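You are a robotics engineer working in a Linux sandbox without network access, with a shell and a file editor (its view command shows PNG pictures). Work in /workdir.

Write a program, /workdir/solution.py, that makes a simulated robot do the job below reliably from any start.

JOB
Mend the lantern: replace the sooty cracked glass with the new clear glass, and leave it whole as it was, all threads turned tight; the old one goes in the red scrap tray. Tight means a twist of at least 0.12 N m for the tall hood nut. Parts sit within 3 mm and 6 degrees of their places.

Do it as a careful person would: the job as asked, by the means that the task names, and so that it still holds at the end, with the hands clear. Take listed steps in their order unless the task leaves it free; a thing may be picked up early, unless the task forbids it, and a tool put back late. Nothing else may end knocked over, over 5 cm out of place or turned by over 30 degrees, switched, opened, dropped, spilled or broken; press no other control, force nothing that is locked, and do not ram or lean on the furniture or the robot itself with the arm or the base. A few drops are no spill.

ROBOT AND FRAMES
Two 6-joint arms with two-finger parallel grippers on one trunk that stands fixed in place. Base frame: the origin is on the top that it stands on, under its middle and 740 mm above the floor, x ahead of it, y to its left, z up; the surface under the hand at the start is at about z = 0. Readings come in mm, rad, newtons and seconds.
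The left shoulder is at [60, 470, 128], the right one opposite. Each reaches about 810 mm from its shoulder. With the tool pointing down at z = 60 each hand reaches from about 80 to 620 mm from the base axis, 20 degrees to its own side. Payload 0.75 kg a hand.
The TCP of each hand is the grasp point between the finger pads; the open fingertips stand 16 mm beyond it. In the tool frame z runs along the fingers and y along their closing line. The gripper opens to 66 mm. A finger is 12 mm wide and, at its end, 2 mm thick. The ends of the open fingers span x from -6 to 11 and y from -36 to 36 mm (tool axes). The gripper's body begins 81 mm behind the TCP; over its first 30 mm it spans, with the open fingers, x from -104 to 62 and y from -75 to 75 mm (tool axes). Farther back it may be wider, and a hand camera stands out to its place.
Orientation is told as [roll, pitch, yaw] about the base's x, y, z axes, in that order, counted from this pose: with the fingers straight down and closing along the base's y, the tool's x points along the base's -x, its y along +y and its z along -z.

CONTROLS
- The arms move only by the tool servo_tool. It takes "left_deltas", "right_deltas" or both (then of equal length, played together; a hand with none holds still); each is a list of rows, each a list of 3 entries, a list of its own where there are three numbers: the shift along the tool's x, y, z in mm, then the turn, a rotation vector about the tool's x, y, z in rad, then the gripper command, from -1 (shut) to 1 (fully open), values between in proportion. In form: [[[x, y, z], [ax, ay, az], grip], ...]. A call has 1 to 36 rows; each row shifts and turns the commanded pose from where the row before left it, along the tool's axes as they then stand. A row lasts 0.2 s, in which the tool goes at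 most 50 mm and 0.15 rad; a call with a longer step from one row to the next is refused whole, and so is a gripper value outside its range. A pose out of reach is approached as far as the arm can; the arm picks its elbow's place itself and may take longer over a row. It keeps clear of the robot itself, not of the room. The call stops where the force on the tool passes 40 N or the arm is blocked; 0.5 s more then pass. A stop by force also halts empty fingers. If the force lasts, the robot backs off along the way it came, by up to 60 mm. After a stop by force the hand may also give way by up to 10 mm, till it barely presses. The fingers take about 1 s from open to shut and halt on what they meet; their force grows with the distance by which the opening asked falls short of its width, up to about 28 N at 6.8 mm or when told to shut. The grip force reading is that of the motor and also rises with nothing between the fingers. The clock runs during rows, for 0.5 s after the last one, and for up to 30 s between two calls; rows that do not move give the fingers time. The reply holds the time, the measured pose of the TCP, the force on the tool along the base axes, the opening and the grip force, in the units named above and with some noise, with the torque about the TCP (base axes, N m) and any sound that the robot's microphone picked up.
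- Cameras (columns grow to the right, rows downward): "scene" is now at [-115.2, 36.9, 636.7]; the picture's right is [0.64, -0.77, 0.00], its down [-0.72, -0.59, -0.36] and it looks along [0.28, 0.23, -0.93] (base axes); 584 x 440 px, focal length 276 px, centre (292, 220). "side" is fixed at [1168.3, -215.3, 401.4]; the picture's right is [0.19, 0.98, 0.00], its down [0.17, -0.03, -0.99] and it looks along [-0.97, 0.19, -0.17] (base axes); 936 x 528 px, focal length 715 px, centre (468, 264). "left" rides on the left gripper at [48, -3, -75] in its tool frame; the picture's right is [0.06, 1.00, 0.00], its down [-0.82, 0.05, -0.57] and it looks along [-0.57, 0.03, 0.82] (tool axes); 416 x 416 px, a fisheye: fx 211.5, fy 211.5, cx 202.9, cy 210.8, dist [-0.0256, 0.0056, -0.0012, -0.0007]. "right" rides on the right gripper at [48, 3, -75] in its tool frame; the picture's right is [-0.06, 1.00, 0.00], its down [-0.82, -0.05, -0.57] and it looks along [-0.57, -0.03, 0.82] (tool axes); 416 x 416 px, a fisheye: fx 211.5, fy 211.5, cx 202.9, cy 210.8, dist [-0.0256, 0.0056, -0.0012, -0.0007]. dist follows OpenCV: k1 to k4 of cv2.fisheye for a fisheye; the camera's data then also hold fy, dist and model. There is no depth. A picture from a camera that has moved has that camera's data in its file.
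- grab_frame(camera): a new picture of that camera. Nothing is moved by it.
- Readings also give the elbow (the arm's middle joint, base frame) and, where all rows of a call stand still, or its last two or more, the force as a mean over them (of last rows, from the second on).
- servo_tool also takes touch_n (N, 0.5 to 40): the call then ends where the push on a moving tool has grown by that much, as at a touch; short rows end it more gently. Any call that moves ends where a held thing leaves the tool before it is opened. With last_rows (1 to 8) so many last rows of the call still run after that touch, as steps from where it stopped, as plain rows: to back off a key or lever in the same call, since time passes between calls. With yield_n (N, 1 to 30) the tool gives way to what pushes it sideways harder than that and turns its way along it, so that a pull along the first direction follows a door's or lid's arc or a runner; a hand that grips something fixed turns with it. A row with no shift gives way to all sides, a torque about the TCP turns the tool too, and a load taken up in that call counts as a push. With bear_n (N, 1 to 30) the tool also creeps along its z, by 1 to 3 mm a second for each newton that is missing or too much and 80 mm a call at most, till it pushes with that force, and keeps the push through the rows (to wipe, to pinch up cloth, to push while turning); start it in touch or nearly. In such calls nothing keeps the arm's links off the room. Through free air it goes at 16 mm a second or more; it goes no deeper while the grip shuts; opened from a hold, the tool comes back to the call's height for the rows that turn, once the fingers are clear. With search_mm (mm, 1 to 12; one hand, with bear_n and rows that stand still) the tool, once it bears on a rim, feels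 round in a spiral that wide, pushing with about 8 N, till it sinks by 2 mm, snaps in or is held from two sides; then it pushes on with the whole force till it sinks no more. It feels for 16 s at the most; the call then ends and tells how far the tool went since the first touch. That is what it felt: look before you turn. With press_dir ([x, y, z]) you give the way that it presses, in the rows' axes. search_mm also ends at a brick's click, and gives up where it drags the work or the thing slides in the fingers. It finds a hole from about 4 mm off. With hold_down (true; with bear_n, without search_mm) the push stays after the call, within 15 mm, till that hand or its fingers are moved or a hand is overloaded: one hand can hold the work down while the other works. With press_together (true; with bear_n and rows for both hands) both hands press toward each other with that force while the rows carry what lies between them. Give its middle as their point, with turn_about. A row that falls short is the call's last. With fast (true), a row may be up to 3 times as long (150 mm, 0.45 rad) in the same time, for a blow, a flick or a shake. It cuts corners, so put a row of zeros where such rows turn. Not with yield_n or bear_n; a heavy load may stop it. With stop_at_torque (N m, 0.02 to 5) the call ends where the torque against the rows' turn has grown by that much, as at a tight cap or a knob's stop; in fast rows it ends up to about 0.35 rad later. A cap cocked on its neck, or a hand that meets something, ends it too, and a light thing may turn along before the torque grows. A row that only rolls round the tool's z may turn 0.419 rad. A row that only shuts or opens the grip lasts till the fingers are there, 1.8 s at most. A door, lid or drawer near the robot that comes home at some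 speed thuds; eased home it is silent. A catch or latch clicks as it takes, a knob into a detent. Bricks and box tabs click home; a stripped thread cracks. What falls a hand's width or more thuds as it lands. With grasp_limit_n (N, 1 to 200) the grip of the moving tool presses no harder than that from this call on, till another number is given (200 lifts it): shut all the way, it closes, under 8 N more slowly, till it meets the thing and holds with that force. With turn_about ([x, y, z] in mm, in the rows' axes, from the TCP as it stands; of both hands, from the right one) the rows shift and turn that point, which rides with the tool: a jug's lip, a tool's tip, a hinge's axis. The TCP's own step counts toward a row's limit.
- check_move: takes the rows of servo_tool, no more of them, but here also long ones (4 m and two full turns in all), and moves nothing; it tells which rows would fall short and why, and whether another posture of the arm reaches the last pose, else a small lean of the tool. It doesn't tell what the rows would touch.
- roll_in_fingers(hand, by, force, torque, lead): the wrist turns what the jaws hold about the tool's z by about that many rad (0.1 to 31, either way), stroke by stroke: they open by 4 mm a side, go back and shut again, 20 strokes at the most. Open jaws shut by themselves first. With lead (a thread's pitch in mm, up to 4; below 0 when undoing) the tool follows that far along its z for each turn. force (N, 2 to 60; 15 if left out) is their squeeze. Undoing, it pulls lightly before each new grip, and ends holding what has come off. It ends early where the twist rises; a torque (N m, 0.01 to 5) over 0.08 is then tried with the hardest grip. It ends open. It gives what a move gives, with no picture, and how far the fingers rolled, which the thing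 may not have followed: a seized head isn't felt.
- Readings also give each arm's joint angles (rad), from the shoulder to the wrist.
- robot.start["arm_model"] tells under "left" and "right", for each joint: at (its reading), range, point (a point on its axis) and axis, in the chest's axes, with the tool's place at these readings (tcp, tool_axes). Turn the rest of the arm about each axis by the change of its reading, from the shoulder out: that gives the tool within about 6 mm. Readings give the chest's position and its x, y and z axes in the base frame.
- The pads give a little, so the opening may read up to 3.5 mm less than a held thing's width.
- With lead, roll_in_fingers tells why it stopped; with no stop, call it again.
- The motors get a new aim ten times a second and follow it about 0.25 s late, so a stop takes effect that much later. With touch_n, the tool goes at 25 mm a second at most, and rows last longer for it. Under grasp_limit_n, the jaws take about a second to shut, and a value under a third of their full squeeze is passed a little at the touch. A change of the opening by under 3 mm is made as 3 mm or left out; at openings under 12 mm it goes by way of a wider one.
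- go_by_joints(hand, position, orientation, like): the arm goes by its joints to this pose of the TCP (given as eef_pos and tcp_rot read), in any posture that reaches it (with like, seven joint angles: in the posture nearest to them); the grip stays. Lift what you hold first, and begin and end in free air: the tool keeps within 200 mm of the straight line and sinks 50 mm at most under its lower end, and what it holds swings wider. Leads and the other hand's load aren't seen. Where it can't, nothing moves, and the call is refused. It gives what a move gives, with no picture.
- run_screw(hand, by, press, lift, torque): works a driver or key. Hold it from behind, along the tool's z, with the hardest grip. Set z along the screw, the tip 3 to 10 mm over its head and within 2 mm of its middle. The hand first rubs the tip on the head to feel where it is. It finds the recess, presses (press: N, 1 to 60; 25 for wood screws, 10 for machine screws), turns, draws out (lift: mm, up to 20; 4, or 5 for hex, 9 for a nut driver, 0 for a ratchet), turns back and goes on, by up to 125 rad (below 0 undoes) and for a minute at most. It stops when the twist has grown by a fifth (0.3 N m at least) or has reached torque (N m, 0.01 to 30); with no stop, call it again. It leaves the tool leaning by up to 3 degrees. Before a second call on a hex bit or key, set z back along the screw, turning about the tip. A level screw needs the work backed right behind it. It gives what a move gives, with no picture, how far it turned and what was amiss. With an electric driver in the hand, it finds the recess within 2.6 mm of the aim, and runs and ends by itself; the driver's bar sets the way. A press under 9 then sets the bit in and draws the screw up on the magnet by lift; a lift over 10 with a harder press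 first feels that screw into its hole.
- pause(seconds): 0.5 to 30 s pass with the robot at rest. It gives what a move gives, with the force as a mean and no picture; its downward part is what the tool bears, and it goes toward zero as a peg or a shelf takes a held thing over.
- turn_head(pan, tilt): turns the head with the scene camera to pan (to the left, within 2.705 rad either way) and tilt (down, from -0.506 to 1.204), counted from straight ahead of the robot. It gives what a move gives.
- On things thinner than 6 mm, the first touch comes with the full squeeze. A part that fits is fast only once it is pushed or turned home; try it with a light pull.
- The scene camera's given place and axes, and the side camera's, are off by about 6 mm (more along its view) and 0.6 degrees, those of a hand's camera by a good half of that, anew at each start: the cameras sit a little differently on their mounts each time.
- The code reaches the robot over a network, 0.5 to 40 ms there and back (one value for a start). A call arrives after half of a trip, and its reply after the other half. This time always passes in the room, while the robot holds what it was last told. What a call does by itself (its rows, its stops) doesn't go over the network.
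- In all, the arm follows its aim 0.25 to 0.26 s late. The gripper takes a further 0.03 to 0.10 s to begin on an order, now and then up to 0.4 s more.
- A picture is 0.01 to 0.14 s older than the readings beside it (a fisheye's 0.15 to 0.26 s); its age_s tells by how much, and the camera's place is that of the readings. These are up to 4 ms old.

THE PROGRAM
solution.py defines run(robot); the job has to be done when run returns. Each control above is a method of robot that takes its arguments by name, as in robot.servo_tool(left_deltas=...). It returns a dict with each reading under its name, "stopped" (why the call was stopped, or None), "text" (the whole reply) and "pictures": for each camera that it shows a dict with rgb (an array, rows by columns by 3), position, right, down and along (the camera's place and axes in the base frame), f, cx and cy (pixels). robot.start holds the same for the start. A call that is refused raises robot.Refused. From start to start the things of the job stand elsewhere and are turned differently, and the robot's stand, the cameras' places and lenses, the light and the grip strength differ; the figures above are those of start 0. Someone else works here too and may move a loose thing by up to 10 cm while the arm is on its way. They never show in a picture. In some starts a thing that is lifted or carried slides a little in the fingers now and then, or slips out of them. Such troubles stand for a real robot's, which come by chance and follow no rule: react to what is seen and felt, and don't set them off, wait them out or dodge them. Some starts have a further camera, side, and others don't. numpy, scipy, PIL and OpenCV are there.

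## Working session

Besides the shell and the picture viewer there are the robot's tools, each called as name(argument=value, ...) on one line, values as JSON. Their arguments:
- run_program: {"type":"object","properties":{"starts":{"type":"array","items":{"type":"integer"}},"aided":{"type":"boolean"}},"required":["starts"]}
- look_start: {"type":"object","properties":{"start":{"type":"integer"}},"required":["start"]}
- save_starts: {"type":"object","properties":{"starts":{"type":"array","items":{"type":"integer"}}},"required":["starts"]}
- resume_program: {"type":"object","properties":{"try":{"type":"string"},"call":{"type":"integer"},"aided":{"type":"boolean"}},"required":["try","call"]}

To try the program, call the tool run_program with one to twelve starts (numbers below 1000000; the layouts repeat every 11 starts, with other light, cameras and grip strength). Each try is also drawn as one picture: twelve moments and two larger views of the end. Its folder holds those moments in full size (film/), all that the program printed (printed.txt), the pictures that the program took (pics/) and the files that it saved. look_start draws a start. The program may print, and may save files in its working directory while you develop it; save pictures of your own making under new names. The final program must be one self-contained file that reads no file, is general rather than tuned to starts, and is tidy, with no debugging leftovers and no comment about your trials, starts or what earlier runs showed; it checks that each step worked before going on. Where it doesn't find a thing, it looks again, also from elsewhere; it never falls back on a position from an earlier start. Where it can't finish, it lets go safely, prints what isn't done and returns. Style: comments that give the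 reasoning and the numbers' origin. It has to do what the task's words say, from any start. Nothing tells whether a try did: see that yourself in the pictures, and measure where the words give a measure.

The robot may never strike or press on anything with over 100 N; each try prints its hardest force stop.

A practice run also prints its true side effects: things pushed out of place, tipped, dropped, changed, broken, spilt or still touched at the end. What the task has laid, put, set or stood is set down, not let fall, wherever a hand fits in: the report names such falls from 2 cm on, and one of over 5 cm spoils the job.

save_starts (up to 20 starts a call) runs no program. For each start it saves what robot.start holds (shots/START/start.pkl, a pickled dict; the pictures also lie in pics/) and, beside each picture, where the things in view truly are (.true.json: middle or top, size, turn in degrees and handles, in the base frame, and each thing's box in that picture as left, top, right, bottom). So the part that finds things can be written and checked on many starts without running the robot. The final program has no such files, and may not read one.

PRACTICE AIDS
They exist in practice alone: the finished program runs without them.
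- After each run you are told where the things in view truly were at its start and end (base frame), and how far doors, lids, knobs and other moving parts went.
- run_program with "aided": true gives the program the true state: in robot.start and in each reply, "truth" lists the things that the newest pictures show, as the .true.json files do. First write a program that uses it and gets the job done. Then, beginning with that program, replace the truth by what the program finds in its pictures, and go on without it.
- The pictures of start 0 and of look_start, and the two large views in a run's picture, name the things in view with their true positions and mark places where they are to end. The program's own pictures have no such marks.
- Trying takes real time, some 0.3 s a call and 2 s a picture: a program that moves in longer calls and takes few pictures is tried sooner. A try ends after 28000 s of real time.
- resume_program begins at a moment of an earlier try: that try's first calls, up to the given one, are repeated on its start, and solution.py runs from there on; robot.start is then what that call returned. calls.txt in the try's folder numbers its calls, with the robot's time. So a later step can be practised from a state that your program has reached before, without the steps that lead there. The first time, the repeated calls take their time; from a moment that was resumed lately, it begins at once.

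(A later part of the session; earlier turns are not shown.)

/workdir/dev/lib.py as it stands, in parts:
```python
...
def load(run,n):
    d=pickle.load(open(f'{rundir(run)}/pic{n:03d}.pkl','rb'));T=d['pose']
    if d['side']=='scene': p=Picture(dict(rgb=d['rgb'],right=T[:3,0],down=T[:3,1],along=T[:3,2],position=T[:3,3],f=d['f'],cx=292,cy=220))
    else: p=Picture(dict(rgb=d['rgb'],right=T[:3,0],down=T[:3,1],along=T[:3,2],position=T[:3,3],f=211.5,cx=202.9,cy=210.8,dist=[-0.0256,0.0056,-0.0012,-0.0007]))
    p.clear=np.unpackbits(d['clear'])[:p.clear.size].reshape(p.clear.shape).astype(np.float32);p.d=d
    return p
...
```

```bash
cd /workdir && cat dev/harness.py dev/lib.py dev/elib.py dev/e3.py dev/e4.py dev/t4.py dev/show.py
```

```text
# development only: logs what the program sees and does
import pickle, time
LOG=open('log.txt','w',buffering=1)
NOW={'t':0,'call':0,'pic':0,'truth':None}
def note(*a):
    with np.printoptions(precision=2,suppress=True,linewidth=200):
        print('[%d %.0fs p%d]'%(NOW['call'],NOW['t'],NOW['pic']),*[('%.2f'%x if isinstance(x,float) else x) for x in a],file=LOG)
PICS=[]
class Spy:
    def __init__(s,r): s._r=r; s.start=r.start; s.Refused=r.Refused
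    def __getattr__(s,n):
        f=getattr(s._r,n)
        def g(**k):
            L=f(**k)
            if 'time_s' in L: NOW['t']=L['time_s']; NOW['call']+=1
            if L.get('truth'): NOW['truth']=L['truth']
            if L.get('stopped'): note('STOP',n,{a:b for a,b in k.items() if 'deltas' not in a},L['stopped'])
            extra=[l for l in L['text'].split('\n') if not l.startswith(('time_s','left_','right_','chest','head pan','taken','left joints','right joints','stopped'))]
            if extra and n!='check_move': note('TEXT',n,extra)
            return L
        return g
def truth(name): return [(t.get('centre'),t['yaw'],t.get('tilt'),t.get('foot_top_z')) for t in (NOW['truth'] or []) if name in t['name']]
_look=Arm.look
def look(self,*a,**k):
    p=_look(self,*a,**k); NOW['pic']+=1
    pickle.dump(dict(n=NOW['pic'],side=self.side,rgb=p.rgb.astype(np.uint8),clear=np.packbits(p.clear>0.5),pose=p.pose,mount=self.cal.mount(),q=self.q,width=self.width,truth=NOW['truth'],
        marks={n:self.cal.mark(n) for n in self.cal.marks},t=NOW['t']),open('pic%03d.pkl'%NOW['pic'],'wb'))
    return p
Arm.look=look
def status(a,tag=''):
    T=a.tool; s=a.side
    note(tag,'p',T[:3,3],'tilt',np.degrees(T[:2,2]),'roll %.2f'%a.q[5],'F',a.force,'T',np.array(a.reply[s+'_ft_torque']),'w',a.width,a.reply[s+'_gripper_force'])
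import sys,glob,pickle,numpy as np,cv2
sys.path.insert(0,'/workdir/dev')
exec(''.join(open(f).read() for f in sorted(glob.glob('/workdir/src/*.py'))))
from mont import mont,plot
from PIL import Image
np.set_printoptions(precision=2,suppress=True,linewidth=200)
def rundir(run): return glob.glob('/workdir/runs/'+run+'*')[0] if '_' not in run else '/workdir/runs/'+run.replace('_','_start')
def load(run,n):
    d=pickle.load(open(f'{rundir(run)}/pic{n:03d}.pkl','rb'));T=d['pose']
    if d['side']=='scene': p=Picture(dict(rgb=d['rgb'],right=T[:3,0],down=T[:3,1],along=T[:3,2],position=T[:3,3],f=d['f'],cx=292,cy=220))
    else: p=Picture(dict(rgb=d['rgb'],right=T[:3,0],down=T[:3,1],along=T[:3,2],position=T[:3,3],f=211.5,cx=202.9,cy=210.8,dist=[-0.0256,0.0056,-0.0012,-0.0007]))
    p.clear=np.unpackbits(d['clear'])[:p.clear.size].reshape(p.clear.shape).astype(np.float32);p.d=d
    return p
def tr(p,name): return [t for t in p.d['truth'] or [] if name in t['name']]
def draw(p,items,k=3,crop=None,gam=0.8):
    """items: (shape, pose in camera frame, colour)"""
    im=cv2.resize((255*(p.rgb/255)**gam).astype(np.uint8),None,fx=k,fy=k,interpolation=cv2.INTER_CUBIC);al=[]
    for sh,T,c in items:
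        P=sh.in_sight(T)[0] if isinstance(sh,Shape) else sh
        uv=p.project(apply(T,P));al.append(uv)
        for u in uv[p.sees(uv)]: cv2.circle(im,tuple(np.round(((u+.5)*k-.5)*16).astype(int)),14,c,-1,cv2.LINE_AA,4)
    if crop is None: return im
    if np.isscalar(crop):
        al=np.vstack(al);m=(al.min(0)+al.max(0))/2;m=np.clip(m,crop/2,np.array(p.rgb.shape[1::-1])-crop/2).astype(int);crop=[m[0]-crop//2,m[1]-crop//2,m[0]+crop//2,m[1]+crop//2]
    return im[int(crop[1]*k):int(crop[3]*k),int(crop[0]*k):int(crop[2]*k)]
def profile(pics,poses,rs,zs,at=(0,0)):
    a=np.linspace(0,2*np.pi,120,endpoint=False);R,Z=np.meshgrid(rs,zs)
    P=np.stack([at[0]+R[...,None]*np.cos(a),at[1]+R[...,None]*np.sin(a),Z[...,None]+0*a],-1);t=np.stack([-np.sin(a),np.cos(a),0*a],-1);tot=0
    for p,T in zip(pics,poses):
        uv=p.pixels(apply(T,P));al=p.pixels(apply(T,P+.1*t))-uv;al/=norm(al)[...,None]
        s=cv2.GaussianBlur(p.rgb,(0,0),.6);du,dv=(p.sample(uv,cv2.Sobel(s,cv2.CV_32F,*d,scale=1/8)) for d in((1,0),(0,1)))
        g=norm(du*al[...,1:]-dv*al[...,:1])-norm(du*al[...,:1]+dv*al[...,1:]);tot=tot+(p.sees(uv)*g/(np.abs(g)+10)).mean(-1)
    return tot/len(pics)
def peaks(m,rs,zs,n=10):
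    from scipy.ndimage import maximum_filter
    i,j=np.nonzero(m==maximum_filter(m,(13,7)));o=np.argsort(-m[i,j])[:n]
    return [(round(float(rs[j[k]]),2),round(float(zs[i[k]]),2),round(float(m[i[k],j[k]]),2)) for k in o]
def hop(a,T):
    qa,qb=a.q,a.cal.readings_for(T);n=int(np.abs(qb-qa).max()/0.07)+1
    return a.follow([qa+(qb-qa)*i/n for i in range(1,n+1)])
def sight(a,shape,search):
    pic=a.look();L=a.cal.mark('lantern')
    if search:
        sc,p=find_hood(pic,L[:2,3],60,np.arange(115,170,6.));yaw=find_nut_line(pic,p);yaw=yaw_of(L)+wrap(yaw-yaw_of(L),np.pi)
        G=upright(p,p[2]+LANTERN_Z-HOOD_Z,yaw)
    else: G=L
    f=Fit(pic,shape,inv(pic.pose)@G,[5,5,5,.06,.06,.06],(10,7,5,3,2,1.5))
    note('sight',f.support,f.seen,twist(inv(L)@pic.pose@f.pose)*[1,1,1,57,57,57])
    if f.support>0.6: a.cal.saw('lantern',a.q,f)
    return f
def calibrate(a,c,yaw):
    a.cal.add_mark('lantern',upright(c,LANTERN_Z,yaw),[6,6,.2,.05])
    az=a.azimuth(c);u=heading(az)
    hop(a,pointing_down([*(c-150*u),280],az))
    for w in (66,30,66): a.set_opening(w);note('fingers',a.look_at_fingers(),a.cal.values[6:9])
    for i,(r,z,dy,lean) in enumerate([(-30,260,0,0),(-120,230,0,0.3),(0,220,0,0),(0,220,1.3,0),(0,220,-1.3,0),(-60,260,0.6,0)]):
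        hop(a,pointing_down([*(c+r*u),z],az+dy,lean));sight(a,whole_lantern(),i<2)
    note('cal',np.degrees(a.cal.values[:6]),a.cal.values[6:9])

def relook(a,shape,guess=None):
    pic=a.look();L=a.cal.mark('lantern') if guess is None else guess
    f=Fit(pic,shape,inv(pic.pose)@L,[2,2,1,.01,.01,.03],(5,3,2,1.5))
    return pic,f,pic.pose@f.pose
def relook(a,shape,L,side=6):
    pic=a.look()
    f=locate(pic,shape,inv(pic.pose)@L,shift_grid(side,1.2),[2,2,1,.01,.01,.04])
    return pic,f,pic.pose@f.pose
def flat(T,z): return upright(T[:2,3],z,yaw_of(T))
def unscrew(a,L,side,others):
    p=apply(L,[side*ROD_X,0,0]);az=a.azimuth(p);rise=0;S=2.7
    T=pointing_down([p[0],p[1],205],az);hop(a,T);a.set_opening(32);a.roll(S)
    T=pointing_down([p[0],p[1],176],az-S);a.go(T,8)
    nut=pose([side*ROD_X,0,NUT_Z-LANTERN_Z])
    for i in range(8):
        sh=Shape(whole_lantern(others),nut_shape(side*ROD_X,NUT_Z-LANTERN_Z+rise))
        pic,f,L=relook(a,sh,flat(L,LANTERN_Z))
        g=Fit(pic,nut_shape(),f.pose@moved(nut,[0,0,rise]),[1,1,1,.005,.005,.005],(3,2,1.5))
        N=pic.pose@g.pose
        p=apply(L,[side*ROD_X,0,30+NUT_Z-LANTERN_Z+rise]);T=pointing_down(p+[0,0,3],az-S)
        m=a.settle(T,0.4,(0,0,8))
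        note(i,'sup',f.support,g.support,'nut',(inv(f.pose)@g.pose)[:3,3]-nut[:3,3],'L',L[:3,3],'miss',m,[t[0][2] for t in truth('nut')],truth('tank')[0][:3])
        a.set_opening(0,15 if i==0 else 10)
        a.roll(-2*S);rise=min(rise+0.69,5)
        if i<7: a.set_opening(32);a.roll(2*S)
    status(a,'free')
    a.go(moved(a.tool,[0,0,8]),3);status(a,'lift');a.look();note(truth('nut'),truth('tank'))
    a.go(moved(a.tool,[0,0,35]));a.look()
    a.roll(S)
    return L
def put(a,xy,z):
    az=a.azimuth(np.array(xy));hop(a,pointing_down([*xy,230],az))
    T=pointing_down([*xy,z+15],az);a.go(T);a.settle(T,1);status(a,'above');a.look()
    a.go(moved(T,[0,0,-22]),2,touch_n=4);status(a,'touch');a.look()
    a.set_opening(min(66,a.width+14));a.look();status(a,'open')
    a.go(moved(a.tool,[0,0,40]),8);a.look();a.go(pointing_down([*xy,230],az))
def hop(a,T):
    qa,qb=a.q,a.cal.readings_for(T);n=int(np.abs(qb-qa).max()/0.07)+1
    return a.follow([qa+(qb-qa)*i/n for i in range(1,n+1)])
def sight(a,shape,search):
    pic=a.look();L=a.cal.mark('lantern')
    if search:
        sc,p=find_hood(pic,L[:2,3],60,np.arange(115,170,6.));yaw=find_nut_line(pic,p);yaw=yaw_of(L)+wrap(yaw-yaw_of(L),np.pi)
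        G=upright(p,p[2]+LANTERN_Z-HOOD_Z,yaw)
    else: G=L
    f=Fit(pic,shape,inv(pic.pose)@G,[5,5,5,.06,.06,.06],(10,7,5,3,2,1.5))
    note('sight',f.support,f.seen,twist(inv(L)@pic.pose@f.pose)*[1,1,1,57,57,57])
    if f.support>0.6: a.cal.saw('lantern',a.q,f)
    return f
def calibrate(a,c,yaw):
    a.cal.add_mark('lantern',upright(c,LANTERN_Z,yaw),[6,6,.2,.05])
    az=a.azimuth(c);u=heading(az)
    hop(a,pointing_down([*(c-150*u),280],az))
    for w in (66,30,66): a.set_opening(w);note('fingers',a.look_at_fingers(),a.cal.values[6:9])
    for i,(r,z,dy,lean) in enumerate([(-30,260,0,0),(-120,230,0,0.3),(0,220,0,0),(0,220,1.3,0),(0,220,-1.3,0),(-60,260,0.6,0)]):
        hop(a,pointing_down([*(c+r*u),z],az+dy,lean));sight(a,whole_lantern(),i<2)
    note('cal',np.degrees(a.cal.values[:6]),a.cal.values[6:9])

def relook(a,shape,guess=None):
    pic=a.look();L=a.cal.mark('lantern') if guess is None else guess
    f=Fit(pic,shape,inv(pic.pose)@L,[2,2,1,.01,.01,.03],(5,3,2,1.5))
    return pic,f,pic.pose@f.pose
def relook(a,shape,L,side=6):
    pic=a.look()
    f=locate(pic,shape,inv(pic.pose)@L,shift_grid(side,1.2),[2,2,1,.01,.01,.04])
    return pic,f,pic.pose@f.pose
def flat(T,z): return upright(T[:2,3],z,yaw_of(T))
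def unscrew(a,L,side,others):
    p=apply(L,[side*ROD_X,0,0]);az=a.azimuth(p);rise=0;S=2.7
    T=pointing_down([p[0],p[1],205],az);hop(a,T);a.set_opening(32);a.roll(S)
    T=pointing_down([p[0],p[1],176],az-S);a.go(T,8)
    nut=pose([side*ROD_X,0,NUT_Z-LANTERN_Z])
    for i in range(8):
        sh=Shape(whole_lantern(others),nut_shape(side*ROD_X,NUT_Z-LANTERN_Z+rise))
        pic,f,L=relook(a,sh,flat(L,LANTERN_Z))
        g=Fit(pic,nut_shape(),f.pose@moved(nut,[0,0,rise]),[1,1,1,.005,.005,.005],(3,2,1.5))
        N=pic.pose@g.pose
        p=apply(L,[side*ROD_X,0,30+NUT_Z-LANTERN_Z+rise]);T=pointing_down(p+[0,0,3],az-S)
        m=a.settle(T,0.4,(0,0,8))
        note(i,'sup',f.support,g.support,'nut',(inv(f.pose)@g.pose)[:3,3]-nut[:3,3],'L',L[:3,3],'miss',m,[t[0][2] for t in truth('nut')],truth('tank')[0][:3])
        a.set_opening(0,15 if i==0 else 10)
        a.roll(-2*S);rise=min(rise+0.69,5)
        if i<7: a.set_opening(32);a.roll(2*S)
    status(a,'free')
    a.go(moved(a.tool,[0,0,8]),3);status(a,'lift');a.look();note(truth('nut'),truth('tank'))
    a.go(moved(a.tool,[0,0,35]));a.look()
    a.roll(S)
    return L
def put(a,xy,z):
    az=a.azimuth(np.array(xy));hop(a,pointing_down([*xy,230],az))
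    T=pointing_down([*xy,z+15],az);a.go(T);a.settle(T,1);status(a,'above');a.look()
    a.go(moved(T,[0,0,-22]),2,touch_n=4);status(a,'touch');a.look()
    a.set_opening(min(66,a.width+14));a.look();status(a,'open')
    a.go(moved(a.tool,[0,0,40]),8);a.look();a.go(pointing_down([*xy,230],az))
def run(robot):
    robot=Spy(robot);NOW['truth']=robot.start['truth']
    hd=truth('green hood')[0];c=np.array(hd[0][:2]);a=Arm(robot,'left' if c[1]>0 else 'right')
    calibrate(a,c,np.radians(hd[1]))
    pickle.dump(a.cal.__dict__|{'links':None},open('cal.pkl','wb'))
    L=a.cal.mark('lantern')
    L=unscrew(a,L,1,(-1,));put(a,(230,230),33)
    L=unscrew(a,L,-1,());put(a,(-80,270),33);note(truth('nut'))
    a.set_opening(66)
    az=a.azimuth(L[:3,3]);yaw=az+wrap(yaw_of(L)-az,np.pi)
    T=pointing_down([*L[:2,3],205],yaw);hop(a,T)
    pic,f,L=relook(a,whole_lantern(()),flat(L,LANTERN_Z));note(f.support,L[:3,3])
    T=pointing_down([*L[:2,3],162],yaw);a.go(T,8);a.settle(T);a.look();a.set_opening(0,15);status(a,'hood');a.look()
    for dz in (5,5,10,40): a.go(moved(a.tool,[0,0,dz]),4);status(a,'lift');a.look()
    robot.grab_frame(camera='side')
    put(a,(220,60),23);note(truth('hood'))
    c=L[:2,3];u=heading(az)
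    for r,z,dy,lean in [(0,240,0,0),(0,190,yaw-az,0),(0,190,yaw-az+1.57,0),(-110,170,0,0.3),(-130,130,0,0.6)]:
        hop(a,pointing_down([*(c+r*u),z],az+dy,lean));a.look()
    robot.grab_frame(camera='side')
    hop(a,pointing_down([*c,230],az))
    note(NOW['truth']);pickle.dump(L,open('L.pkl','wb'))
def hop(a,T):
    qa,qb=a.q,a.cal.readings_for(T);n=int(np.abs(qb-qa).max()/0.07)+1
    return a.follow([qa+(qb-qa)*i/n for i in range(1,n+1)])
def sight(a,shape,search):
    pic=a.look();L=a.cal.mark('lantern')
    if search:
        sc,p=find_hood(pic,L[:2,3],60,np.arange(115,170,6.));yaw=find_nut_line(pic,p);yaw=yaw_of(L)+wrap(yaw-yaw_of(L),np.pi)
        G=upright(p,p[2]+LANTERN_Z-HOOD_Z,yaw)
    else: G=L
    f=Fit(pic,shape,inv(pic.pose)@G,[5,5,5,.06,.06,.06],(10,7,5,3,2,1.5))
    note('sight',f.support,f.seen,twist(inv(L)@pic.pose@f.pose)*[1,1,1,57,57,57])
    if f.support>0.6: a.cal.saw('lantern',a.q,f)
    return f
def calibrate(a,c,yaw):
    a.cal.add_mark('lantern',upright(c,LANTERN_Z,yaw),[6,6,.2,.05])
    az=a.azimuth(c);u=heading(az)
    hop(a,pointing_down([*(c-150*u),280],az))
    for w in (66,30,66): a.set_opening(w);note('fingers',a.look_at_fingers(),a.cal.values[6:9])
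    for i,(r,z,dy,lean) in enumerate([(-30,260,0,0),(-120,230,0,0.3),(0,220,0,0),(0,220,1.3,0),(0,220,-1.3,0),(-60,260,0.6,0)]):
        hop(a,pointing_down([*(c+r*u),z],az+dy,lean));sight(a,whole_lantern(),i<2)
    note('cal',np.degrees(a.cal.values[:6]),a.cal.values[6:9])

def relook(a,shape,guess=None):
    pic=a.look();L=a.cal.mark('lantern') if guess is None else guess
    f=Fit(pic,shape,inv(pic.pose)@L,[2,2,1,.01,.01,.03],(5,3,2,1.5))
    return pic,f,pic.pose@f.pose
def relook(a,shape,L,side=6):
    pic=a.look()
    f=locate(pic,shape,inv(pic.pose)@L,shift_grid(side,1.2),[2,2,1,.01,.01,.04])
    return pic,f,pic.pose@f.pose
def flat(T,z): return upright(T[:2,3],z,yaw_of(T))
def unscrew(a,L,side,others):
    p=apply(L,[side*ROD_X,0,0]);az=a.azimuth(p);rise=0;S=2.7
    T=pointing_down([p[0],p[1],205],az);hop(a,T);a.set_opening(32);a.roll(S)
    T=pointing_down([p[0],p[1],176],az-S);a.go(T,8)
    nut=pose([side*ROD_X,0,NUT_Z-LANTERN_Z])
    for i in range(8):
        sh=Shape(whole_lantern(others),nut_shape(side*ROD_X,NUT_Z-LANTERN_Z+rise))
        pic,f,L=relook(a,sh,flat(L,LANTERN_Z))
        g=Fit(pic,nut_shape(),f.pose@moved(nut,[0,0,rise]),[1,1,1,.005,.005,.005],(3,2,1.5))
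        N=pic.pose@g.pose
        p=apply(L,[side*ROD_X,0,30+NUT_Z-LANTERN_Z+rise]);T=pointing_down(p+[0,0,3],az-S)
        m=a.settle(T,0.4,(0,0,8))
        note(i,'sup',f.support,g.support,'nut',(inv(f.pose)@g.pose)[:3,3]-nut[:3,3],'L',L[:3,3],'miss',m,[t[0][2] for t in truth('nut')],truth('tank')[0][:3])
        a.set_opening(0,15 if i==0 else 10)
        a.roll(-2*S);rise=min(rise+0.69,5)
        if i<7: a.set_opening(32);a.roll(2*S)
    status(a,'free')
    a.go(moved(a.tool,[0,0,8]),3);status(a,'lift');a.look();note(truth('nut'),truth('tank'))
    a.go(moved(a.tool,[0,0,35]));a.look()
    a.roll(S)
    return L
def put(a,xy,z):
    az=a.azimuth(np.array(xy));hop(a,pointing_down([*xy,230],az))
    T=pointing_down([*xy,z+15],az);a.go(T);a.settle(T,1);status(a,'above');a.look()
    a.go(moved(T,[0,0,-22]),2,touch_n=4);status(a,'touch');a.look()
    a.set_opening(min(66,a.width+14));a.look();status(a,'open')
    a.go(moved(a.tool,[0,0,40]),8);a.look();a.go(pointing_down([*xy,230],az))
def put2(a,xy,z,yaw=None):
    az=a.azimuth(np.array(xy)) if yaw is None else yaw;hop(a,pointing_down([*xy,max(230,a.tool[2,3])],az))
    T=pointing_down([*xy,z+15],az);a.go(T);a.settle(T,1);status(a,'above');a.look()
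    for k in range(12):
        a.go(moved(a.tool,[0,0,-2]),2);status(a,'down');note('cmd',a.links.forward(a.command)[2,3]-a.links.forward(a.q)[2,3])
        if a.force[2]>8: break
    a.look()
    a.set_opening(min(66,a.width+14));a.look();status(a,'open')
    a.go(moved(a.tool,[0,0,40]),8);a.look();a.go(pointing_down([*xy,230],az))
def run(robot):
    robot=Spy(robot)
    a=Arm(robot,'left');d=pickle.load(open('/workdir/runs/007_start3/cal.pkl','rb'));d.pop('links');a.cal.__dict__.update(d)
    L=pickle.load(open('/workdir/runs/007_start3/L.pkl','rb'))
    c=L[:2,3];az=a.azimuth(c);yaw=az+wrap(yaw_of(L)-az,np.pi);u=heading(az)
    T=pointing_down([*c,185],yaw);hop(a,T);a.set_opening(50);a.look()
    T=pointing_down([*c,157],yaw);a.go(T,8);a.settle(T);a.look();a.set_opening(0,12);status(a,'collar');a.look()
    for dz in (5,5,10,40): a.go(moved(a.tool,[0,0,dz]),4);status(a,'lift');a.look()
    put2(a,(300,340),21);note(truth('collar'))
    a.set_opening(66)
    for r,z,dy,lean in [(0,240,0,0),(0,190,yaw-az,0),(0,190,yaw-az+1.57,0),(0,160,yaw-az,0)]:
        hop(a,pointing_down([*(c+r*u),z],az+dy,lean));a.look()
    T=pointing_down([*c,160],yaw);a.settle(T)
    T=pointing_down([*c,128],yaw);a.go(T,8);a.settle(T);a.look();a.set_opening(0,10);status(a,'glass');a.look()
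    for dz in (5,10,20,20,20,30): a.go(moved(a.tool,[0,0,dz]),4);status(a,'lift');a.look()
    robot.grab_frame(camera='side')
    put2(a,(340,150),62);note(truth('sooty'))
    for r,z,dy,lean in [(0,280,0,0),(0,220,yaw-az,0),(0,180,yaw-az,0),(0,190,yaw-az+1.57,0),(-110,170,0,0.3),(-130,130,0,0.6)]:
        hop(a,pointing_down([*(c+r*u),z],az+dy,lean));a.look()
    robot.grab_frame(camera='side')
    hop(a,pointing_down([*c,260],az))
    g=np.array([-241,177.]);az=a.azimuth(g);u=heading(az)
    for r,z,dy,lean in [(-60,260,0,0),(0,200,0,0),(0,150,0,0),(0,110,0,0),(0,110,1.2,0),(-90,130,0,0.3)]:
        hop(a,pointing_down([*(g+r*u),z],az+dy,lean));a.look()
    hop(a,pointing_down([*g,230],az))
    note(NOW['truth'])
from lib import *
def survey(s):
    o=pickle.load(open(f'/workdir/runs/011_start{s}/survey.pkl','rb'));T={}
    for _,t in o: T.update({x['name']:x for x in t})
    return [Picture(p) for p,_ in o],T
if __name__=='__main__':
  ims=[]
  for s in range(22,33):
    ps,T=survey(s);print(s,[(T[n]['centre'][:2],T[n]['yaw'],T[n]['size'] if 'leaf' in n else T[n]['tilt']) for n in('lantern leaflet','spare glass board','new clear glass') if n in T])
    best=None
    for p in ps:
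        rgb,seen,xy=p.plan_view((0,0),0,700,3.5);sc=np.where(seen,rgb[...,1]-(rgb[...,0]+rgb[...,2])/2-2*np.maximum(0,greenness(rgb)-.2)*100,-999)
        if best is None: best,out=sc,rgb
        else: out=np.where((sc>best)[...,None],rgb,out);best=np.maximum(sc,best)
    ims.append(np.ascontiguousarray(out.transpose(1,0,2)[::-1,::-1]).astype(np.uint8))
  mont(ims,4,'m.png',list(range(22,33)))
# usage: show.py run cols scale crop(x0,y0,x1,y1 or -) n n n ...
import sys,pickle,glob,numpy as np,cv2
sys.path.insert(0,'/workdir/dev');from mont import mont
run=glob.glob('/workdir/runs/'+sys.argv[1]+'*')[0] if not sys.argv[1].count('_') else '/workdir/runs/'+sys.argv[1].replace('_','_start')
cols,k=int(sys.argv[2]),float(sys.argv[3]);cr=[0,0,416,416] if sys.argv[4]=='-' else list(map(int,sys.argv[4].split(',')))
ns=[]
for a in sys.argv[5:]: ns+=list(range(int(a.split('-')[0]),int(a.split('-')[-1])+1))
ims=[]
for n in ns:
    r=pickle.load(open(f'{run}/pic{n:03d}.pkl','rb'))['rgb'][cr[1]:cr[3],cr[0]:cr[2]]
    ims.append(cv2.resize((255*(r/255)**0.8).astype(np.uint8),None,fx=k,fy=k,interpolation=cv2.INTER_CUBIC if k>1 else cv2.INTER_AREA))
mont(ims,cols,'/workdir/dev/m.png',ns)
```

```bash
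cd /workdir && cat dev/e5.py; cat dev/t9.py dev/t10.py; ls runs/009_start3 | head -40; ls shots/3 shots/3/pics; cat shots/3/pics/*scene.true.json
```

```text
def hop(a,T):
    qa,qb=a.q,a.cal.readings_for(T);n=int(np.abs(qb-qa).max()/0.07)+1
    return a.follow([qa+(qb-qa)*i/n for i in range(1,n+1)])
def sight(a,shape,search):
    pic=a.look();L=a.cal.mark('lantern')
    if search:
        sc,p=find_hood(pic,L[:2,3],60,np.arange(115,170,6.));yaw=find_nut_line(pic,p);yaw=yaw_of(L)+wrap(yaw-yaw_of(L),np.pi)
        G=upright(p,p[2]+LANTERN_Z-HOOD_Z,yaw)
    else: G=L
    f=Fit(pic,shape,inv(pic.pose)@G,[5,5,5,.06,.06,.06],(10,7,5,3,2,1.5))
    note('sight',f.support,f.seen,twist(inv(L)@pic.pose@f.pose)*[1,1,1,57,57,57])
    if f.support>0.6: a.cal.saw('lantern',a.q,f)
    return f
def calibrate(a,c,yaw):
    a.cal.add_mark('lantern',upright(c,LANTERN_Z,yaw),[6,6,.2,.05])
    az=a.azimuth(c);u=heading(az)
    hop(a,pointing_down([*(c-150*u),280],az))
    for w in (66,30,66): a.set_opening(w);note('fingers',a.look_at_fingers(),a.cal.values[6:9])
    for i,(r,z,dy,lean) in enumerate([(-30,260,0,0),(-120,230,0,0.3),(0,220,0,0),(0,220,1.3,0),(0,220,-1.3,0),(-60,260,0.6,0)]):
        hop(a,pointing_down([*(c+r*u),z],az+dy,lean));sight(a,whole_lantern(),i<2)
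    note('cal',np.degrees(a.cal.values[:6]),a.cal.values[6:9])

def relook(a,shape,guess=None):
    pic=a.look();L=a.cal.mark('lantern') if guess is None else guess
    f=Fit(pic,shape,inv(pic.pose)@L,[2,2,1,.01,.01,.03],(5,3,2,1.5))
    return pic,f,pic.pose@f.pose
def relook(a,shape,L,side=6):
    pic=a.look()
    f=locate(pic,shape,inv(pic.pose)@L,shift_grid(side,1.2),[2,2,1,.01,.01,.04])
    return pic,f,pic.pose@f.pose
def flat(T,z): return upright(T[:2,3],z,yaw_of(T))
def unscrew(a,L,side,others):
    p=apply(L,[side*ROD_X,0,0]);az=a.azimuth(p);rise=0;S=2.7
    T=pointing_down([p[0],p[1],205],az);hop(a,T);a.set_opening(32);a.roll(S)
    T=pointing_down([p[0],p[1],176],az-S);a.go(T,8)
    nut=pose([side*ROD_X,0,NUT_Z-LANTERN_Z])
    for i in range(8):
        sh=Shape(whole_lantern(others),nut_shape(side*ROD_X,NUT_Z-LANTERN_Z+rise))
        pic,f,L=relook(a,sh,flat(L,LANTERN_Z))
        g=Fit(pic,nut_shape(),f.pose@moved(nut,[0,0,rise]),[1,1,1,.005,.005,.005],(3,2,1.5))
        N=pic.pose@g.pose
        p=apply(L,[side*ROD_X,0,30+NUT_Z-LANTERN_Z+rise]);T=pointing_down(p+[0,0,3],az-S)
        m=a.settle(T,0.4,(0,0,8))
        note(i,'sup',f.support,g.support,'nut',(inv(f.pose)@g.pose)[:3,3]-nut[:3,3],'L',L[:3,3],'miss',m,[t[0][2] for t in truth('nut')],truth('tank')[0][:3])
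        a.set_opening(0,15 if i==0 else 10)
        a.roll(-2*S);rise=min(rise+0.69,5)
        if i<7: a.set_opening(32);a.roll(2*S)
    status(a,'free')
    a.go(moved(a.tool,[0,0,8]),3);status(a,'lift');a.look();note(truth('nut'),truth('tank'))
    a.go(moved(a.tool,[0,0,35]));a.look()
    a.roll(S)
    return L
def put(a,xy,z):
    az=a.azimuth(np.array(xy));hop(a,pointing_down([*xy,230],az))
    T=pointing_down([*xy,z+15],az);a.go(T);a.settle(T,1);status(a,'above');a.look()
    a.go(moved(T,[0,0,-22]),2,touch_n=4);status(a,'touch');a.look()
    a.set_opening(min(66,a.width+14));a.look();status(a,'open')
    a.go(moved(a.tool,[0,0,40]),8);a.look();a.go(pointing_down([*xy,230],az))
def run(robot):
    robot=Spy(robot);a=Arm(robot,'left');out=[]
    hop(a,pointing_down([300,330,250],a.azimuth(np.array([300,330.]))))
    for j,st,n in [(0,.04,16),(1,.08,22),(2,.06,22),(3,.06,16),(4,.06,16)]:
        for s in [1]*n+[-1]*n+[1]*n:
            q=a.command.copy();q[j]+=np.radians(st*s);a.send([q]);out.append((j,a.command.copy(),a.q.copy(),a.force,np.array(a.reply['left_joint angles'])))
    pickle.dump(out,open('steps.pkl','wb'))
from lib import *
L=pickle.load(open('/workdir/runs/007_start3/L.pkl','rb'));L=upright(L[:2,3],149,yaw_of(L))
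def lant(*parts): return Shape(TANK.shape,*[k.shape.at(x,k.seat-149) for k,x in parts])
G,C,H=(GLASS,0),(COLLAR,0),(HOOD,0)
ims=[]
def go(run,n,sh,T,spread,held=None,crop=200):
    p=load(run,n);g=inv(p.pose)@T;cov=[(held[0].shape,inv(p.d['mount'])@held[1])] if held else ()
    f=max((Fit(p,sh,X,spread,(4,2.5,1.5),cov) for X in search(p,sh,g,offsets(4,1.),3,cov)),key=lambda f:f.support)
    print(run,n,'sup %.2f n %d'%(f.support,f.seen),twist(inv(g)@f.pose)*[1,1,1,57,57,57])
    ims.append(cv2.resize(draw(p,[(sh.in_sight(f.pose,cov)[0],f.pose,(255,0,0))],3,crop),(400,400),interpolation=cv2.INTER_AREA));return p,f
up=[3,3,1,.005,.005,.04]
for n in (29,30,31): go('009',n,lant(),L,up)
for n in (13,15): go('009',n,lant(G),L,up)
for n in (50,51): go('007',n,lant(G,C),L,up)
go('007',38,lant(G,C,H),L,up)
def hand(run,n,k,yaw=0,crop=240):
    p=load(run,n);T=p.pose@inv(p.d['mount'])@pose([0,0,k.grip_z],FINGERS_DOWN);return go(run,n,k.shape,T,[2,2,2,.03,.03,.03],crop=crop)
hand('009',3,COLLAR);hand('009',7,COLLAR);hand('009',8,COLLAR);hand('007',44,HOOD,crop=280);hand('009',24,GLASS,crop=170);hand('007',20,NUT,crop=90);hand('007',19,NUT,crop=90)
go('009',36,GLASS.shape,upright((-236,181),78),[3,3,2,.1,.1,.1],crop=130)
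mont(ims,4,'m.png')
from lib import *
# nut on the lantern before the first stroke (both ends), and on the table with open fingers
def ringres(p,T,r,z,arc=(0,2*np.pi)):
    sh=Shape().ring(r,z,arc=arc);sh.solids=NUT.shape.solids if z<0 else []
    P,t=sh.in_sight(T);uv0=p.project(apply(T,P));k=p.sees(uv0);P,t=P[k],t[k]
    uv,n,st=p.edges(apply(T,P),t@T[:3,:3].T,2.0);out=p.project(apply(T,P*[1+1/r,1+1/r,1]))-p.project(apply(T,P));s=(out*n).sum(1)
    d=((uv-p.project(apply(T,P)))*n).sum(1)/s;return P[st>8],d[st>8]
Ls={10:None,24:None}
for n,side in((10,1),(24,-1)):
    p=load('007',n);L=p.d['marks']['lantern'];L=upright(L[:2,3],149,yaw_of(L))
    sh=Shape(*[k.shape.at(x,k.seat-149) for k,x in((HOOD,0),(NUT,-52),(NUT,52))][:2 if n==24 else 3])
    g=inv(p.pose)@L;f=max((Fit(p,sh,X,[2,2,.1,.003,.003,.04],(4,2.5,1.5)) for X in search(p,sh,g,offsets(6,1.,turns=(-.04,0,.04)))),key=lambda f:f.support)
    T=f.pose@pose([52*side,0,23]);T=Fit(p,Shape().ring(11,0).ring(2.5,0),T,[1,1,.01,.001,.001,.001],(3,2,1.5)).pose
    print(n,f.support,(inv(f.pose)@T)[:3,3])
    for r,z in((11,0),(2.5,0),(11,-12),(6.5,-30)):
        P,d=ringres(p,T,r,z);print('  ',r,z,len(d),np.median(d) if len(d) else None,d[:14])
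for n in (22,36):
    p=load('007',n);T=inv(p.pose)@upright((p.pose@inv(p.d['mount']))[:2,3],30)
    T=Fit(p,Shape().ring(11,0).ring(2.5,0),search(p,Shape().ring(11,0).ring(2.5,0),T,offsets(6,.5))[0],[1,1,.01,.001,.001,.001],(3,2,1.5)).pose;print(n)
    for r,z in((11,0),(2.5,0),(11,-12),(6.5,-30)):
        P,d=ringres(p,T,r,z);print('  ',r,z,len(d),np.median(d) if len(d) else None,d[:14])
ims=[]
for run,n in(('009',31),('009',33),('009',32)):
    p=load(run,n);c=p.pixels(np.array([-80,270,15.] if n!=31 else [228.5,231,15])).astype(int);c=np.clip(c,20,395);ims.append(draw(p,[],10,[c[0]-20,c[1]-20,c[0]+20,c[1]+20]))
p=load('008',10);ims.append(draw(p,[],6,[225,225,290,290]))
mont(ims,4,'m.png')
calls.txt
film
film.png
log.txt
pic001.pkl
pic002.pkl
pic003.pkl
pic004.pkl
pic005.pkl
pic006.pkl
pic007.pkl
pic008.pkl
pic009.pkl
pic010.pkl
pic011.pkl
pic012.pkl
pic013.pkl
pic014.pkl
pic015.pkl
pic016.pkl
pic017.pkl
pic018.pkl
pic019.pkl
pic020.pkl
pic021.pkl
pic022.pkl
pic023.pkl
pic024.pkl
pic025.pkl
pic026.pkl
pic027.pkl
pic028.pkl
pic029.pkl
pic030.pkl
pic031.pkl
pic032.pkl
pic033.pkl
pic034.pkl
pic035.pkl
pic036.pkl
shots/3:
pics
start.pkl

shots/3/pics:
000_left.json
000_left.png
000_left.true.json
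000_right.json
000_right.png
000_right.true.json
000_scene.json
000_scene.png
000_scene.true.json
000_side.json
000_side.png
000_side.true.json
{"time_s": 0.0, "things": [{"name": "lantern tank", "centre": [68.0, 150.0, 75.0], "size": [126.0, 129.0, 149.0], "yaw": 117.0, "tilt": 0, "foot_top_z": [0.0, 149.0], "box": [234, 224, 284, 260]}, {"name": "new clear glass", "centre": [-241.0, 177.0, 43.0], "size": [58.0, 58.0, 70.0], "yaw": 59.0, "tilt": 0, "foot_top_z": [8.0, 78.0], "box": [170, 347, 211, 385]}, {"name": "green hood", "centre": [66.0, 149.0, 154.0], "size": [127.0, 128.0, 29.0], "yaw": 117.0, "tilt": 0, "foot_top_z": [139.0, 168.0], "box": [221, 189, 282, 246]}, {"name": "tall hood nut", "centre": [90.0, 103.0, 157.0], "size": [22.0, 22.0, 30.0], "yaw": 117.0, "tilt": 0, "foot_top_z": [142.0, 172.0], "box": [270, 201, 281, 215]}, {"name": "tall hood nut", "centre": [42.0, 195.0, 157.0], "size": [22.0, 22.0, 30.0], "yaw": 117.0, "tilt": 0, "foot_top_z": [142.0, 172.0], "box": [217, 209, 230, 223]}, {"name": "sooty cracked glass", "centre": [66.0, 149.0, 101.0], "size": [58.0, 58.0, 70.0], "yaw": 117.0, "tilt": 0, "foot_top_z": [66.0, 136.0]}, {"name": "scrap", "top": [239.0, -240.0, 4.0], "size": [124.0, 104.0], "yaw": 116.0}, {"name": "red scrap tray", "centre": [239.0, -240.0, 13.0], "size": [130.0, 110.0, 25.0], "yaw": 116.0, "tilt": 0, "foot_top_z": [0.0, 25.0], "box": [391, 194, 454, 241]}]}
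```

View /workdir/start0/pics/000_scene.png

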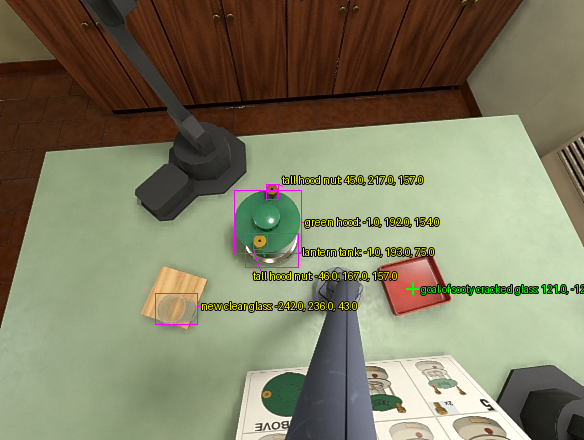

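View /workdir/start0/pics/000_side.png

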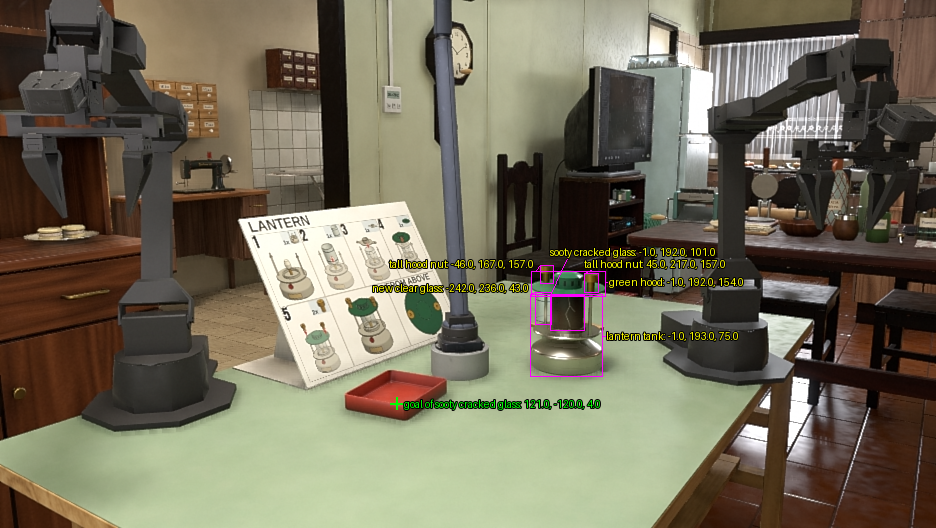

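```bash
cd /workdir && grep -v TEXT runs/007_start3/log.txt | cut -c1-230 | head -50; tail -3 runs/009_start3/calls.txt | cut -c1-200; python3 -c "
import pickle
d=pickle.load(open('shots/3/start.pkl','rb'));print({k:type(v).__name__ for k,v in d.items()})"
```

```text
[3 5s p1] fingers True [0.74 0.86 7.64]
[5 8s p2] fingers True [0.62 0.91 7.35]
[7 10s p3] fingers True [0.61 0.86 7.51]
[9 13s p4] sight 0.97 240 [12.79 -5.9  -0.2   1.4  -2.54  3.74]
[11 16s p5] sight 0.90 243 [-0.47 -2.24 -0.86  0.37 -0.36 -0.03]
[13 20s p6] sight 0.91 213 [-0.12 -0.32  0.39 -0.1  -0.19 -0.12]
[15 26s p7] sight 0.97 214 [ 0.25  0.03 -0.14 -0.32 -0.25 -0.02]
[18 36s p8] sight 0.97 203 [-0.32 -0.03  0.07  0.42  0.15  0.04]
[20 43s p9] sight 0.94 221 [ 0.1   0.11 -0.36 -0.06  0.08 -0.  ]
[20 43s p9] cal [ 1.35  0.37 -0.24 -2.43 -2.02 -2.93] [0.71 0.93 7.53]
[27 53s p10] 0 sup 0.88 0.67 nut [ 0.33 -0.03 -0.72] L [ 70.72 150.74 145.53] miss 0.34 [157.0, 157.0] ([68.0, 150.0, 75.0], 117.0, 0)
[42 71s p11] 1 sup 0.81 0.69 nut [ 0.31  0.03 -0.05] L [ 70.49 150.78 145.87] miss 0.45 [157.0, 158.0] ([68.0, 150.0, 75.0], 118.0, 0)
[50 83s p12] 2 sup 0.87 0.71 nut [ 0.3  -0.08  0.67] L [ 70.44 151.06 145.84] miss 0.19 [157.0, 158.0] ([67.0, 150.0, 75.0], 117.0, 0)
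[65 101s p13] 3 sup 0.88 0.73 nut [0.42 0.07 1.21] L [ 70.43 150.79 145.53] miss 0.55 [157.0, 159.0] ([67.0, 150.0, 75.0], 117.0, 0)
[77 116s p14] 4 sup 0.87 0.65 nut [ 0.21 -0.07  2.11] L [ 69.76 151.2  145.78] miss 0.29 [157.0, 160.0] ([67.0, 150.0, 75.0], 117.0, 0)
[92 134s p15] 5 sup 0.88 0.65 nut [ 0.25 -0.    2.81] L [ 69.39 151.29 145.54] miss 0.19 [157.0, 160.0] ([66.0, 150.0, 75.0], 117.0, 0)
[107 152s p16] 6 sup 0.86 0.65 nut [ 0.38 -0.11  3.37] L [ 69.39 151.28 145.69] miss 0.49 [157.0, 161.0] ([66.0, 150.0, 75.0], 117.0, 0)
[120 168s p17] 7 sup 0.85 0.76 nut [ 0.2  -0.12  4.2 ] L [ 68.08 153.02 145.71] miss 0.37 [157.0, 162.0] ([65.0, 152.0, 75.0], 115.0, 0)
[122 173s p17] free p [ 46.2  200.25 181.43] tilt [-0.24 -0.15] roll 2.74 F [-0.4 -2.6 -0.7] T [ 0.01 -0.01 -0.02] w 20.00 8.70
[123 174s p17] lift p [ 45.93 200.24 188.8 ] tilt [-0.3  -0.02] roll 2.75 F [-0.2 -0.5 -5.2] T [-0.27  0.04 -0.04] w 20.00 9.20
[124 175s p18] [([86.0, 104.0, 157.0], 115.0, 0, [142.0, 172.0]), ([42.0, 198.0, 170.0], 38.0, 2, [154.0, 185.0])] [([65.0, 152.0, 75.0], 115.0, 0, [0.0, 149.0])]
[136 190s p19] above p [229.93 229.17  48.41] tilt [ 0.32 -0.06] roll 0.06 F [ 4.1 -5.  -0.5] T [0.19 0.19 0.  ] w 20.00 8.80
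[138 193s p20] STOP servo_tool {'touch_n': 4} stopped in row 10 (left hand): the force on the tool changed by as much as was asked; the commanded pose now lies on the row's line, as far along as the tool got
[138 193s p20] touch p [228.78 230.66  34.39] tilt [-0.14  0.26] roll 0.05 F [-2.1  2.5 -1. ] T [-0.19 -0.16  0.  ] w 20.00 8.90
[141 196s p22] open p [228.4  231.28  34.58] tilt [-0.21  0.35] roll 0.05 F [-1.1   0.62 -0.95] T [-0.14 -0.19 -0.07] w 33.90 0.10
[151 211s p24] 0 sup 0.88 0.67 nut [-0.18 -0.02  0.13] L [ 67.65 153.17 145.33] miss 0.14 [157.0, 15.0] ([65.0, 152.0, 75.0], 115.0, 0)
[161 224s p25] 1 sup 0.84 0.67 nut [-0.33  0.    0.98] L [ 67.79 153.39 145.29] miss 0.31 [158.0, 15.0] ([65.0, 152.0, 75.0], 115.0, 0)
[167 235s p26] 2 sup 0.87 0.71 nut [-0.26 -0.04  1.65] L [ 67.93 153.46 145.22] miss 0.21 [158.0, 15.0] ([65.0, 152.0, 75.0], 116.0, 0)
[180 251s p27] 3 sup 0.84 0.76 nut [-0.32 -0.02  2.42] L [ 68.02 153.57 145.14] miss 0.27 [159.0, 15.0] ([65.0, 152.0, 75.0], 116.0, 0)
[195 269s p28] 4 sup 0.86 0.65 nut [-0.13 -0.    2.84] L [ 68.25 153.42 145.27] miss 0.63 [160.0, 15.0] ([65.0, 152.0, 75.0], 116.0, 0)
[208 285s p29] 5 sup 0.86 0.69 nut [-0.24 -0.02  3.72] L [ 68.38 153.6  145.1 ] miss 0.10 [160.0, 15.0] ([66.0, 152.0, 75.0], 116.0, 0)
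[223 303s p30] 6 sup 0.87 0.69 nut [-0.02 -0.02  4.09] L [ 68.39 153.51 145.43] miss 2.84 [161.0, 15.0] ([66.0, 152.0, 75.0], 116.0, 0)
[238 320s p31] 7 sup 0.85 0.72 nut [0.21 0.   4.47] L [ 71.85 153.15 145.55] miss 0.64 [162.0, 15.0] ([69.0, 152.0, 75.0], 115.0, 0)
[240 325s p31] free p [ 92.17 105.11 180.92] tilt [ 0.38 -0.01] roll 2.74 F [-1.   6.1 -0.5] T [-0.12  0.03  0.  ] w 21.30 9.40
[241 326s p31] lift p [ 92.09 104.69 187.99] tilt [0.3  0.08] roll 2.74 F [-0.4  2.4 -5.7] T [-0.22 -0.13 -0.01] w 21.30 8.60
[242 328s p32] [([89.0, 103.0, 170.0], 76.0, 0, [155.0, 185.0]), ([224.0, 230.0, 15.0], -78.0, 0, [0.0, 30.0])] [([69.0, 152.0, 75.0], 115.0, 0, [0.0, 149.0])]
[250 340s p33] above p [-79.37 269.99  47.68] tilt [0.14 0.1 ] roll 0.06 F [ 1.9  4.2 -1.5] T [ 0.    0.03 -0.01] w 21.30 9.10
[252 342s p34] STOP servo_tool {'touch_n': 4} stopped in row 3 (left hand): the force on the tool changed by as much as was asked; the commanded pose now lies on the row's line, as far along as the tool got
[252 342s p34] touch p [-79.41 269.73  44.97] tilt [0.13 0.11] roll 0.06 F [-2.  -2.5 -4.6] T [-0.13  0.16  0.04] w 21.30 9.30
[255 345s p36] open p [-79.12 270.9   45.2 ] tilt [0.27 0.55] roll 0.06 F [-1.69 -1.95 -3.12] T [-0.14  0.03 -0.02] w 35.40 0.10
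[258 350s p37] [([-85.0, 267.0, 15.0], -117.0, 0, [0.0, 30.0]), ([224.0, 230.0, 15.0], -78.0, 0, [0.0, 30.0])]
[261 355s p38] 0.98 [ 71.86 153.02 145.44]
[270 364s p39] hood p [ 71.65 152.47 162.03] tilt [-0.5  -0.12] roll 0.42 F [-0.28  4.56 -0.93] T [ 0.08 -0.07  0.01] w 49.60 12.60
[272 366s p40] lift p [ 71.54 151.76 165.02] tilt [-0.5  -0.13] roll 0.42 F [ 1.5 -0.6 -6.1] T [-0.21  0.03  0.05] w 49.60 12.90
[274 368s p41] lift p [ 71.58 152.04 170.33] tilt [-0.49 -0.13] roll 0.42 F [-0.8 -0.9 -5.4] T [-0.25  0.    0.05] w 49.60 12.80
[276 370s p42] lift p [ 71.83 152.12 179.64] tilt [-0.48 -0.12] roll 0.42 F [ 0.6 -1.5 -5.5] T [-0.24  0.02 -0.01] w 49.60 12.60
[278 374s p43] lift p [ 71.82 152.29 220.56] tilt [-0.45 -0.12] roll 0.42 F [-0.2 -1.1 -6.3] T [-0.26  0.05 -0.02] w 49.60 12.30
[283 382s p44] above p [220.02  59.48  37.78] tilt [-0.01  0.13] roll 0.05 F [-3.7  8.1 -1.8] T [-0.24 -0.04  0.05] w 49.60 12.80
[285 385s p45] STOP servo_tool {'touch_n': 4} stopped in row 10 (left hand): the force on the tool changed by as much as was asked; the commanded pose now lies on the row's line, as far along as the tool got
[285 385s p45] touch p [221.53  58.67  22.67] tilt [ 0.04 -0.1 ] roll 0.05 F [-1.4  1.6 -1.7] T [-0.2 -0.1  0. ] w 49.60 12.70
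515 592.7 s pause
516 592.7 s grab_frame
517 596.0 s servo_tool
{'stopped': 'NoneType', 'text': 'str', 'time_s': 'float', 'left_eef_pos': 'list', 'left_tcp_rot': 'list', 'left_wrist_force': 'list', 'left_ft_torque': 'list', 'left_gripper_width': 'float', 'left_gripper_force': 'float', 'left_joint angles': 'list', 'left_elbow': 'list', 'right_eef_pos': 'list', 'right_tcp_rot': 'list', 'right_wrist_force': 'list', 'right_ft_torque': 'list', 'right_gripper_width': 'float', 'right_gripper_force': 'float', 'right_joint angles': 'list', 'right_elbow': 'list', 'chest position': 'list', 'chest axes': 'list', 'head pan, tilt': 'list', 'pictures': 'dict', 'arm_model': 'dict'}
```

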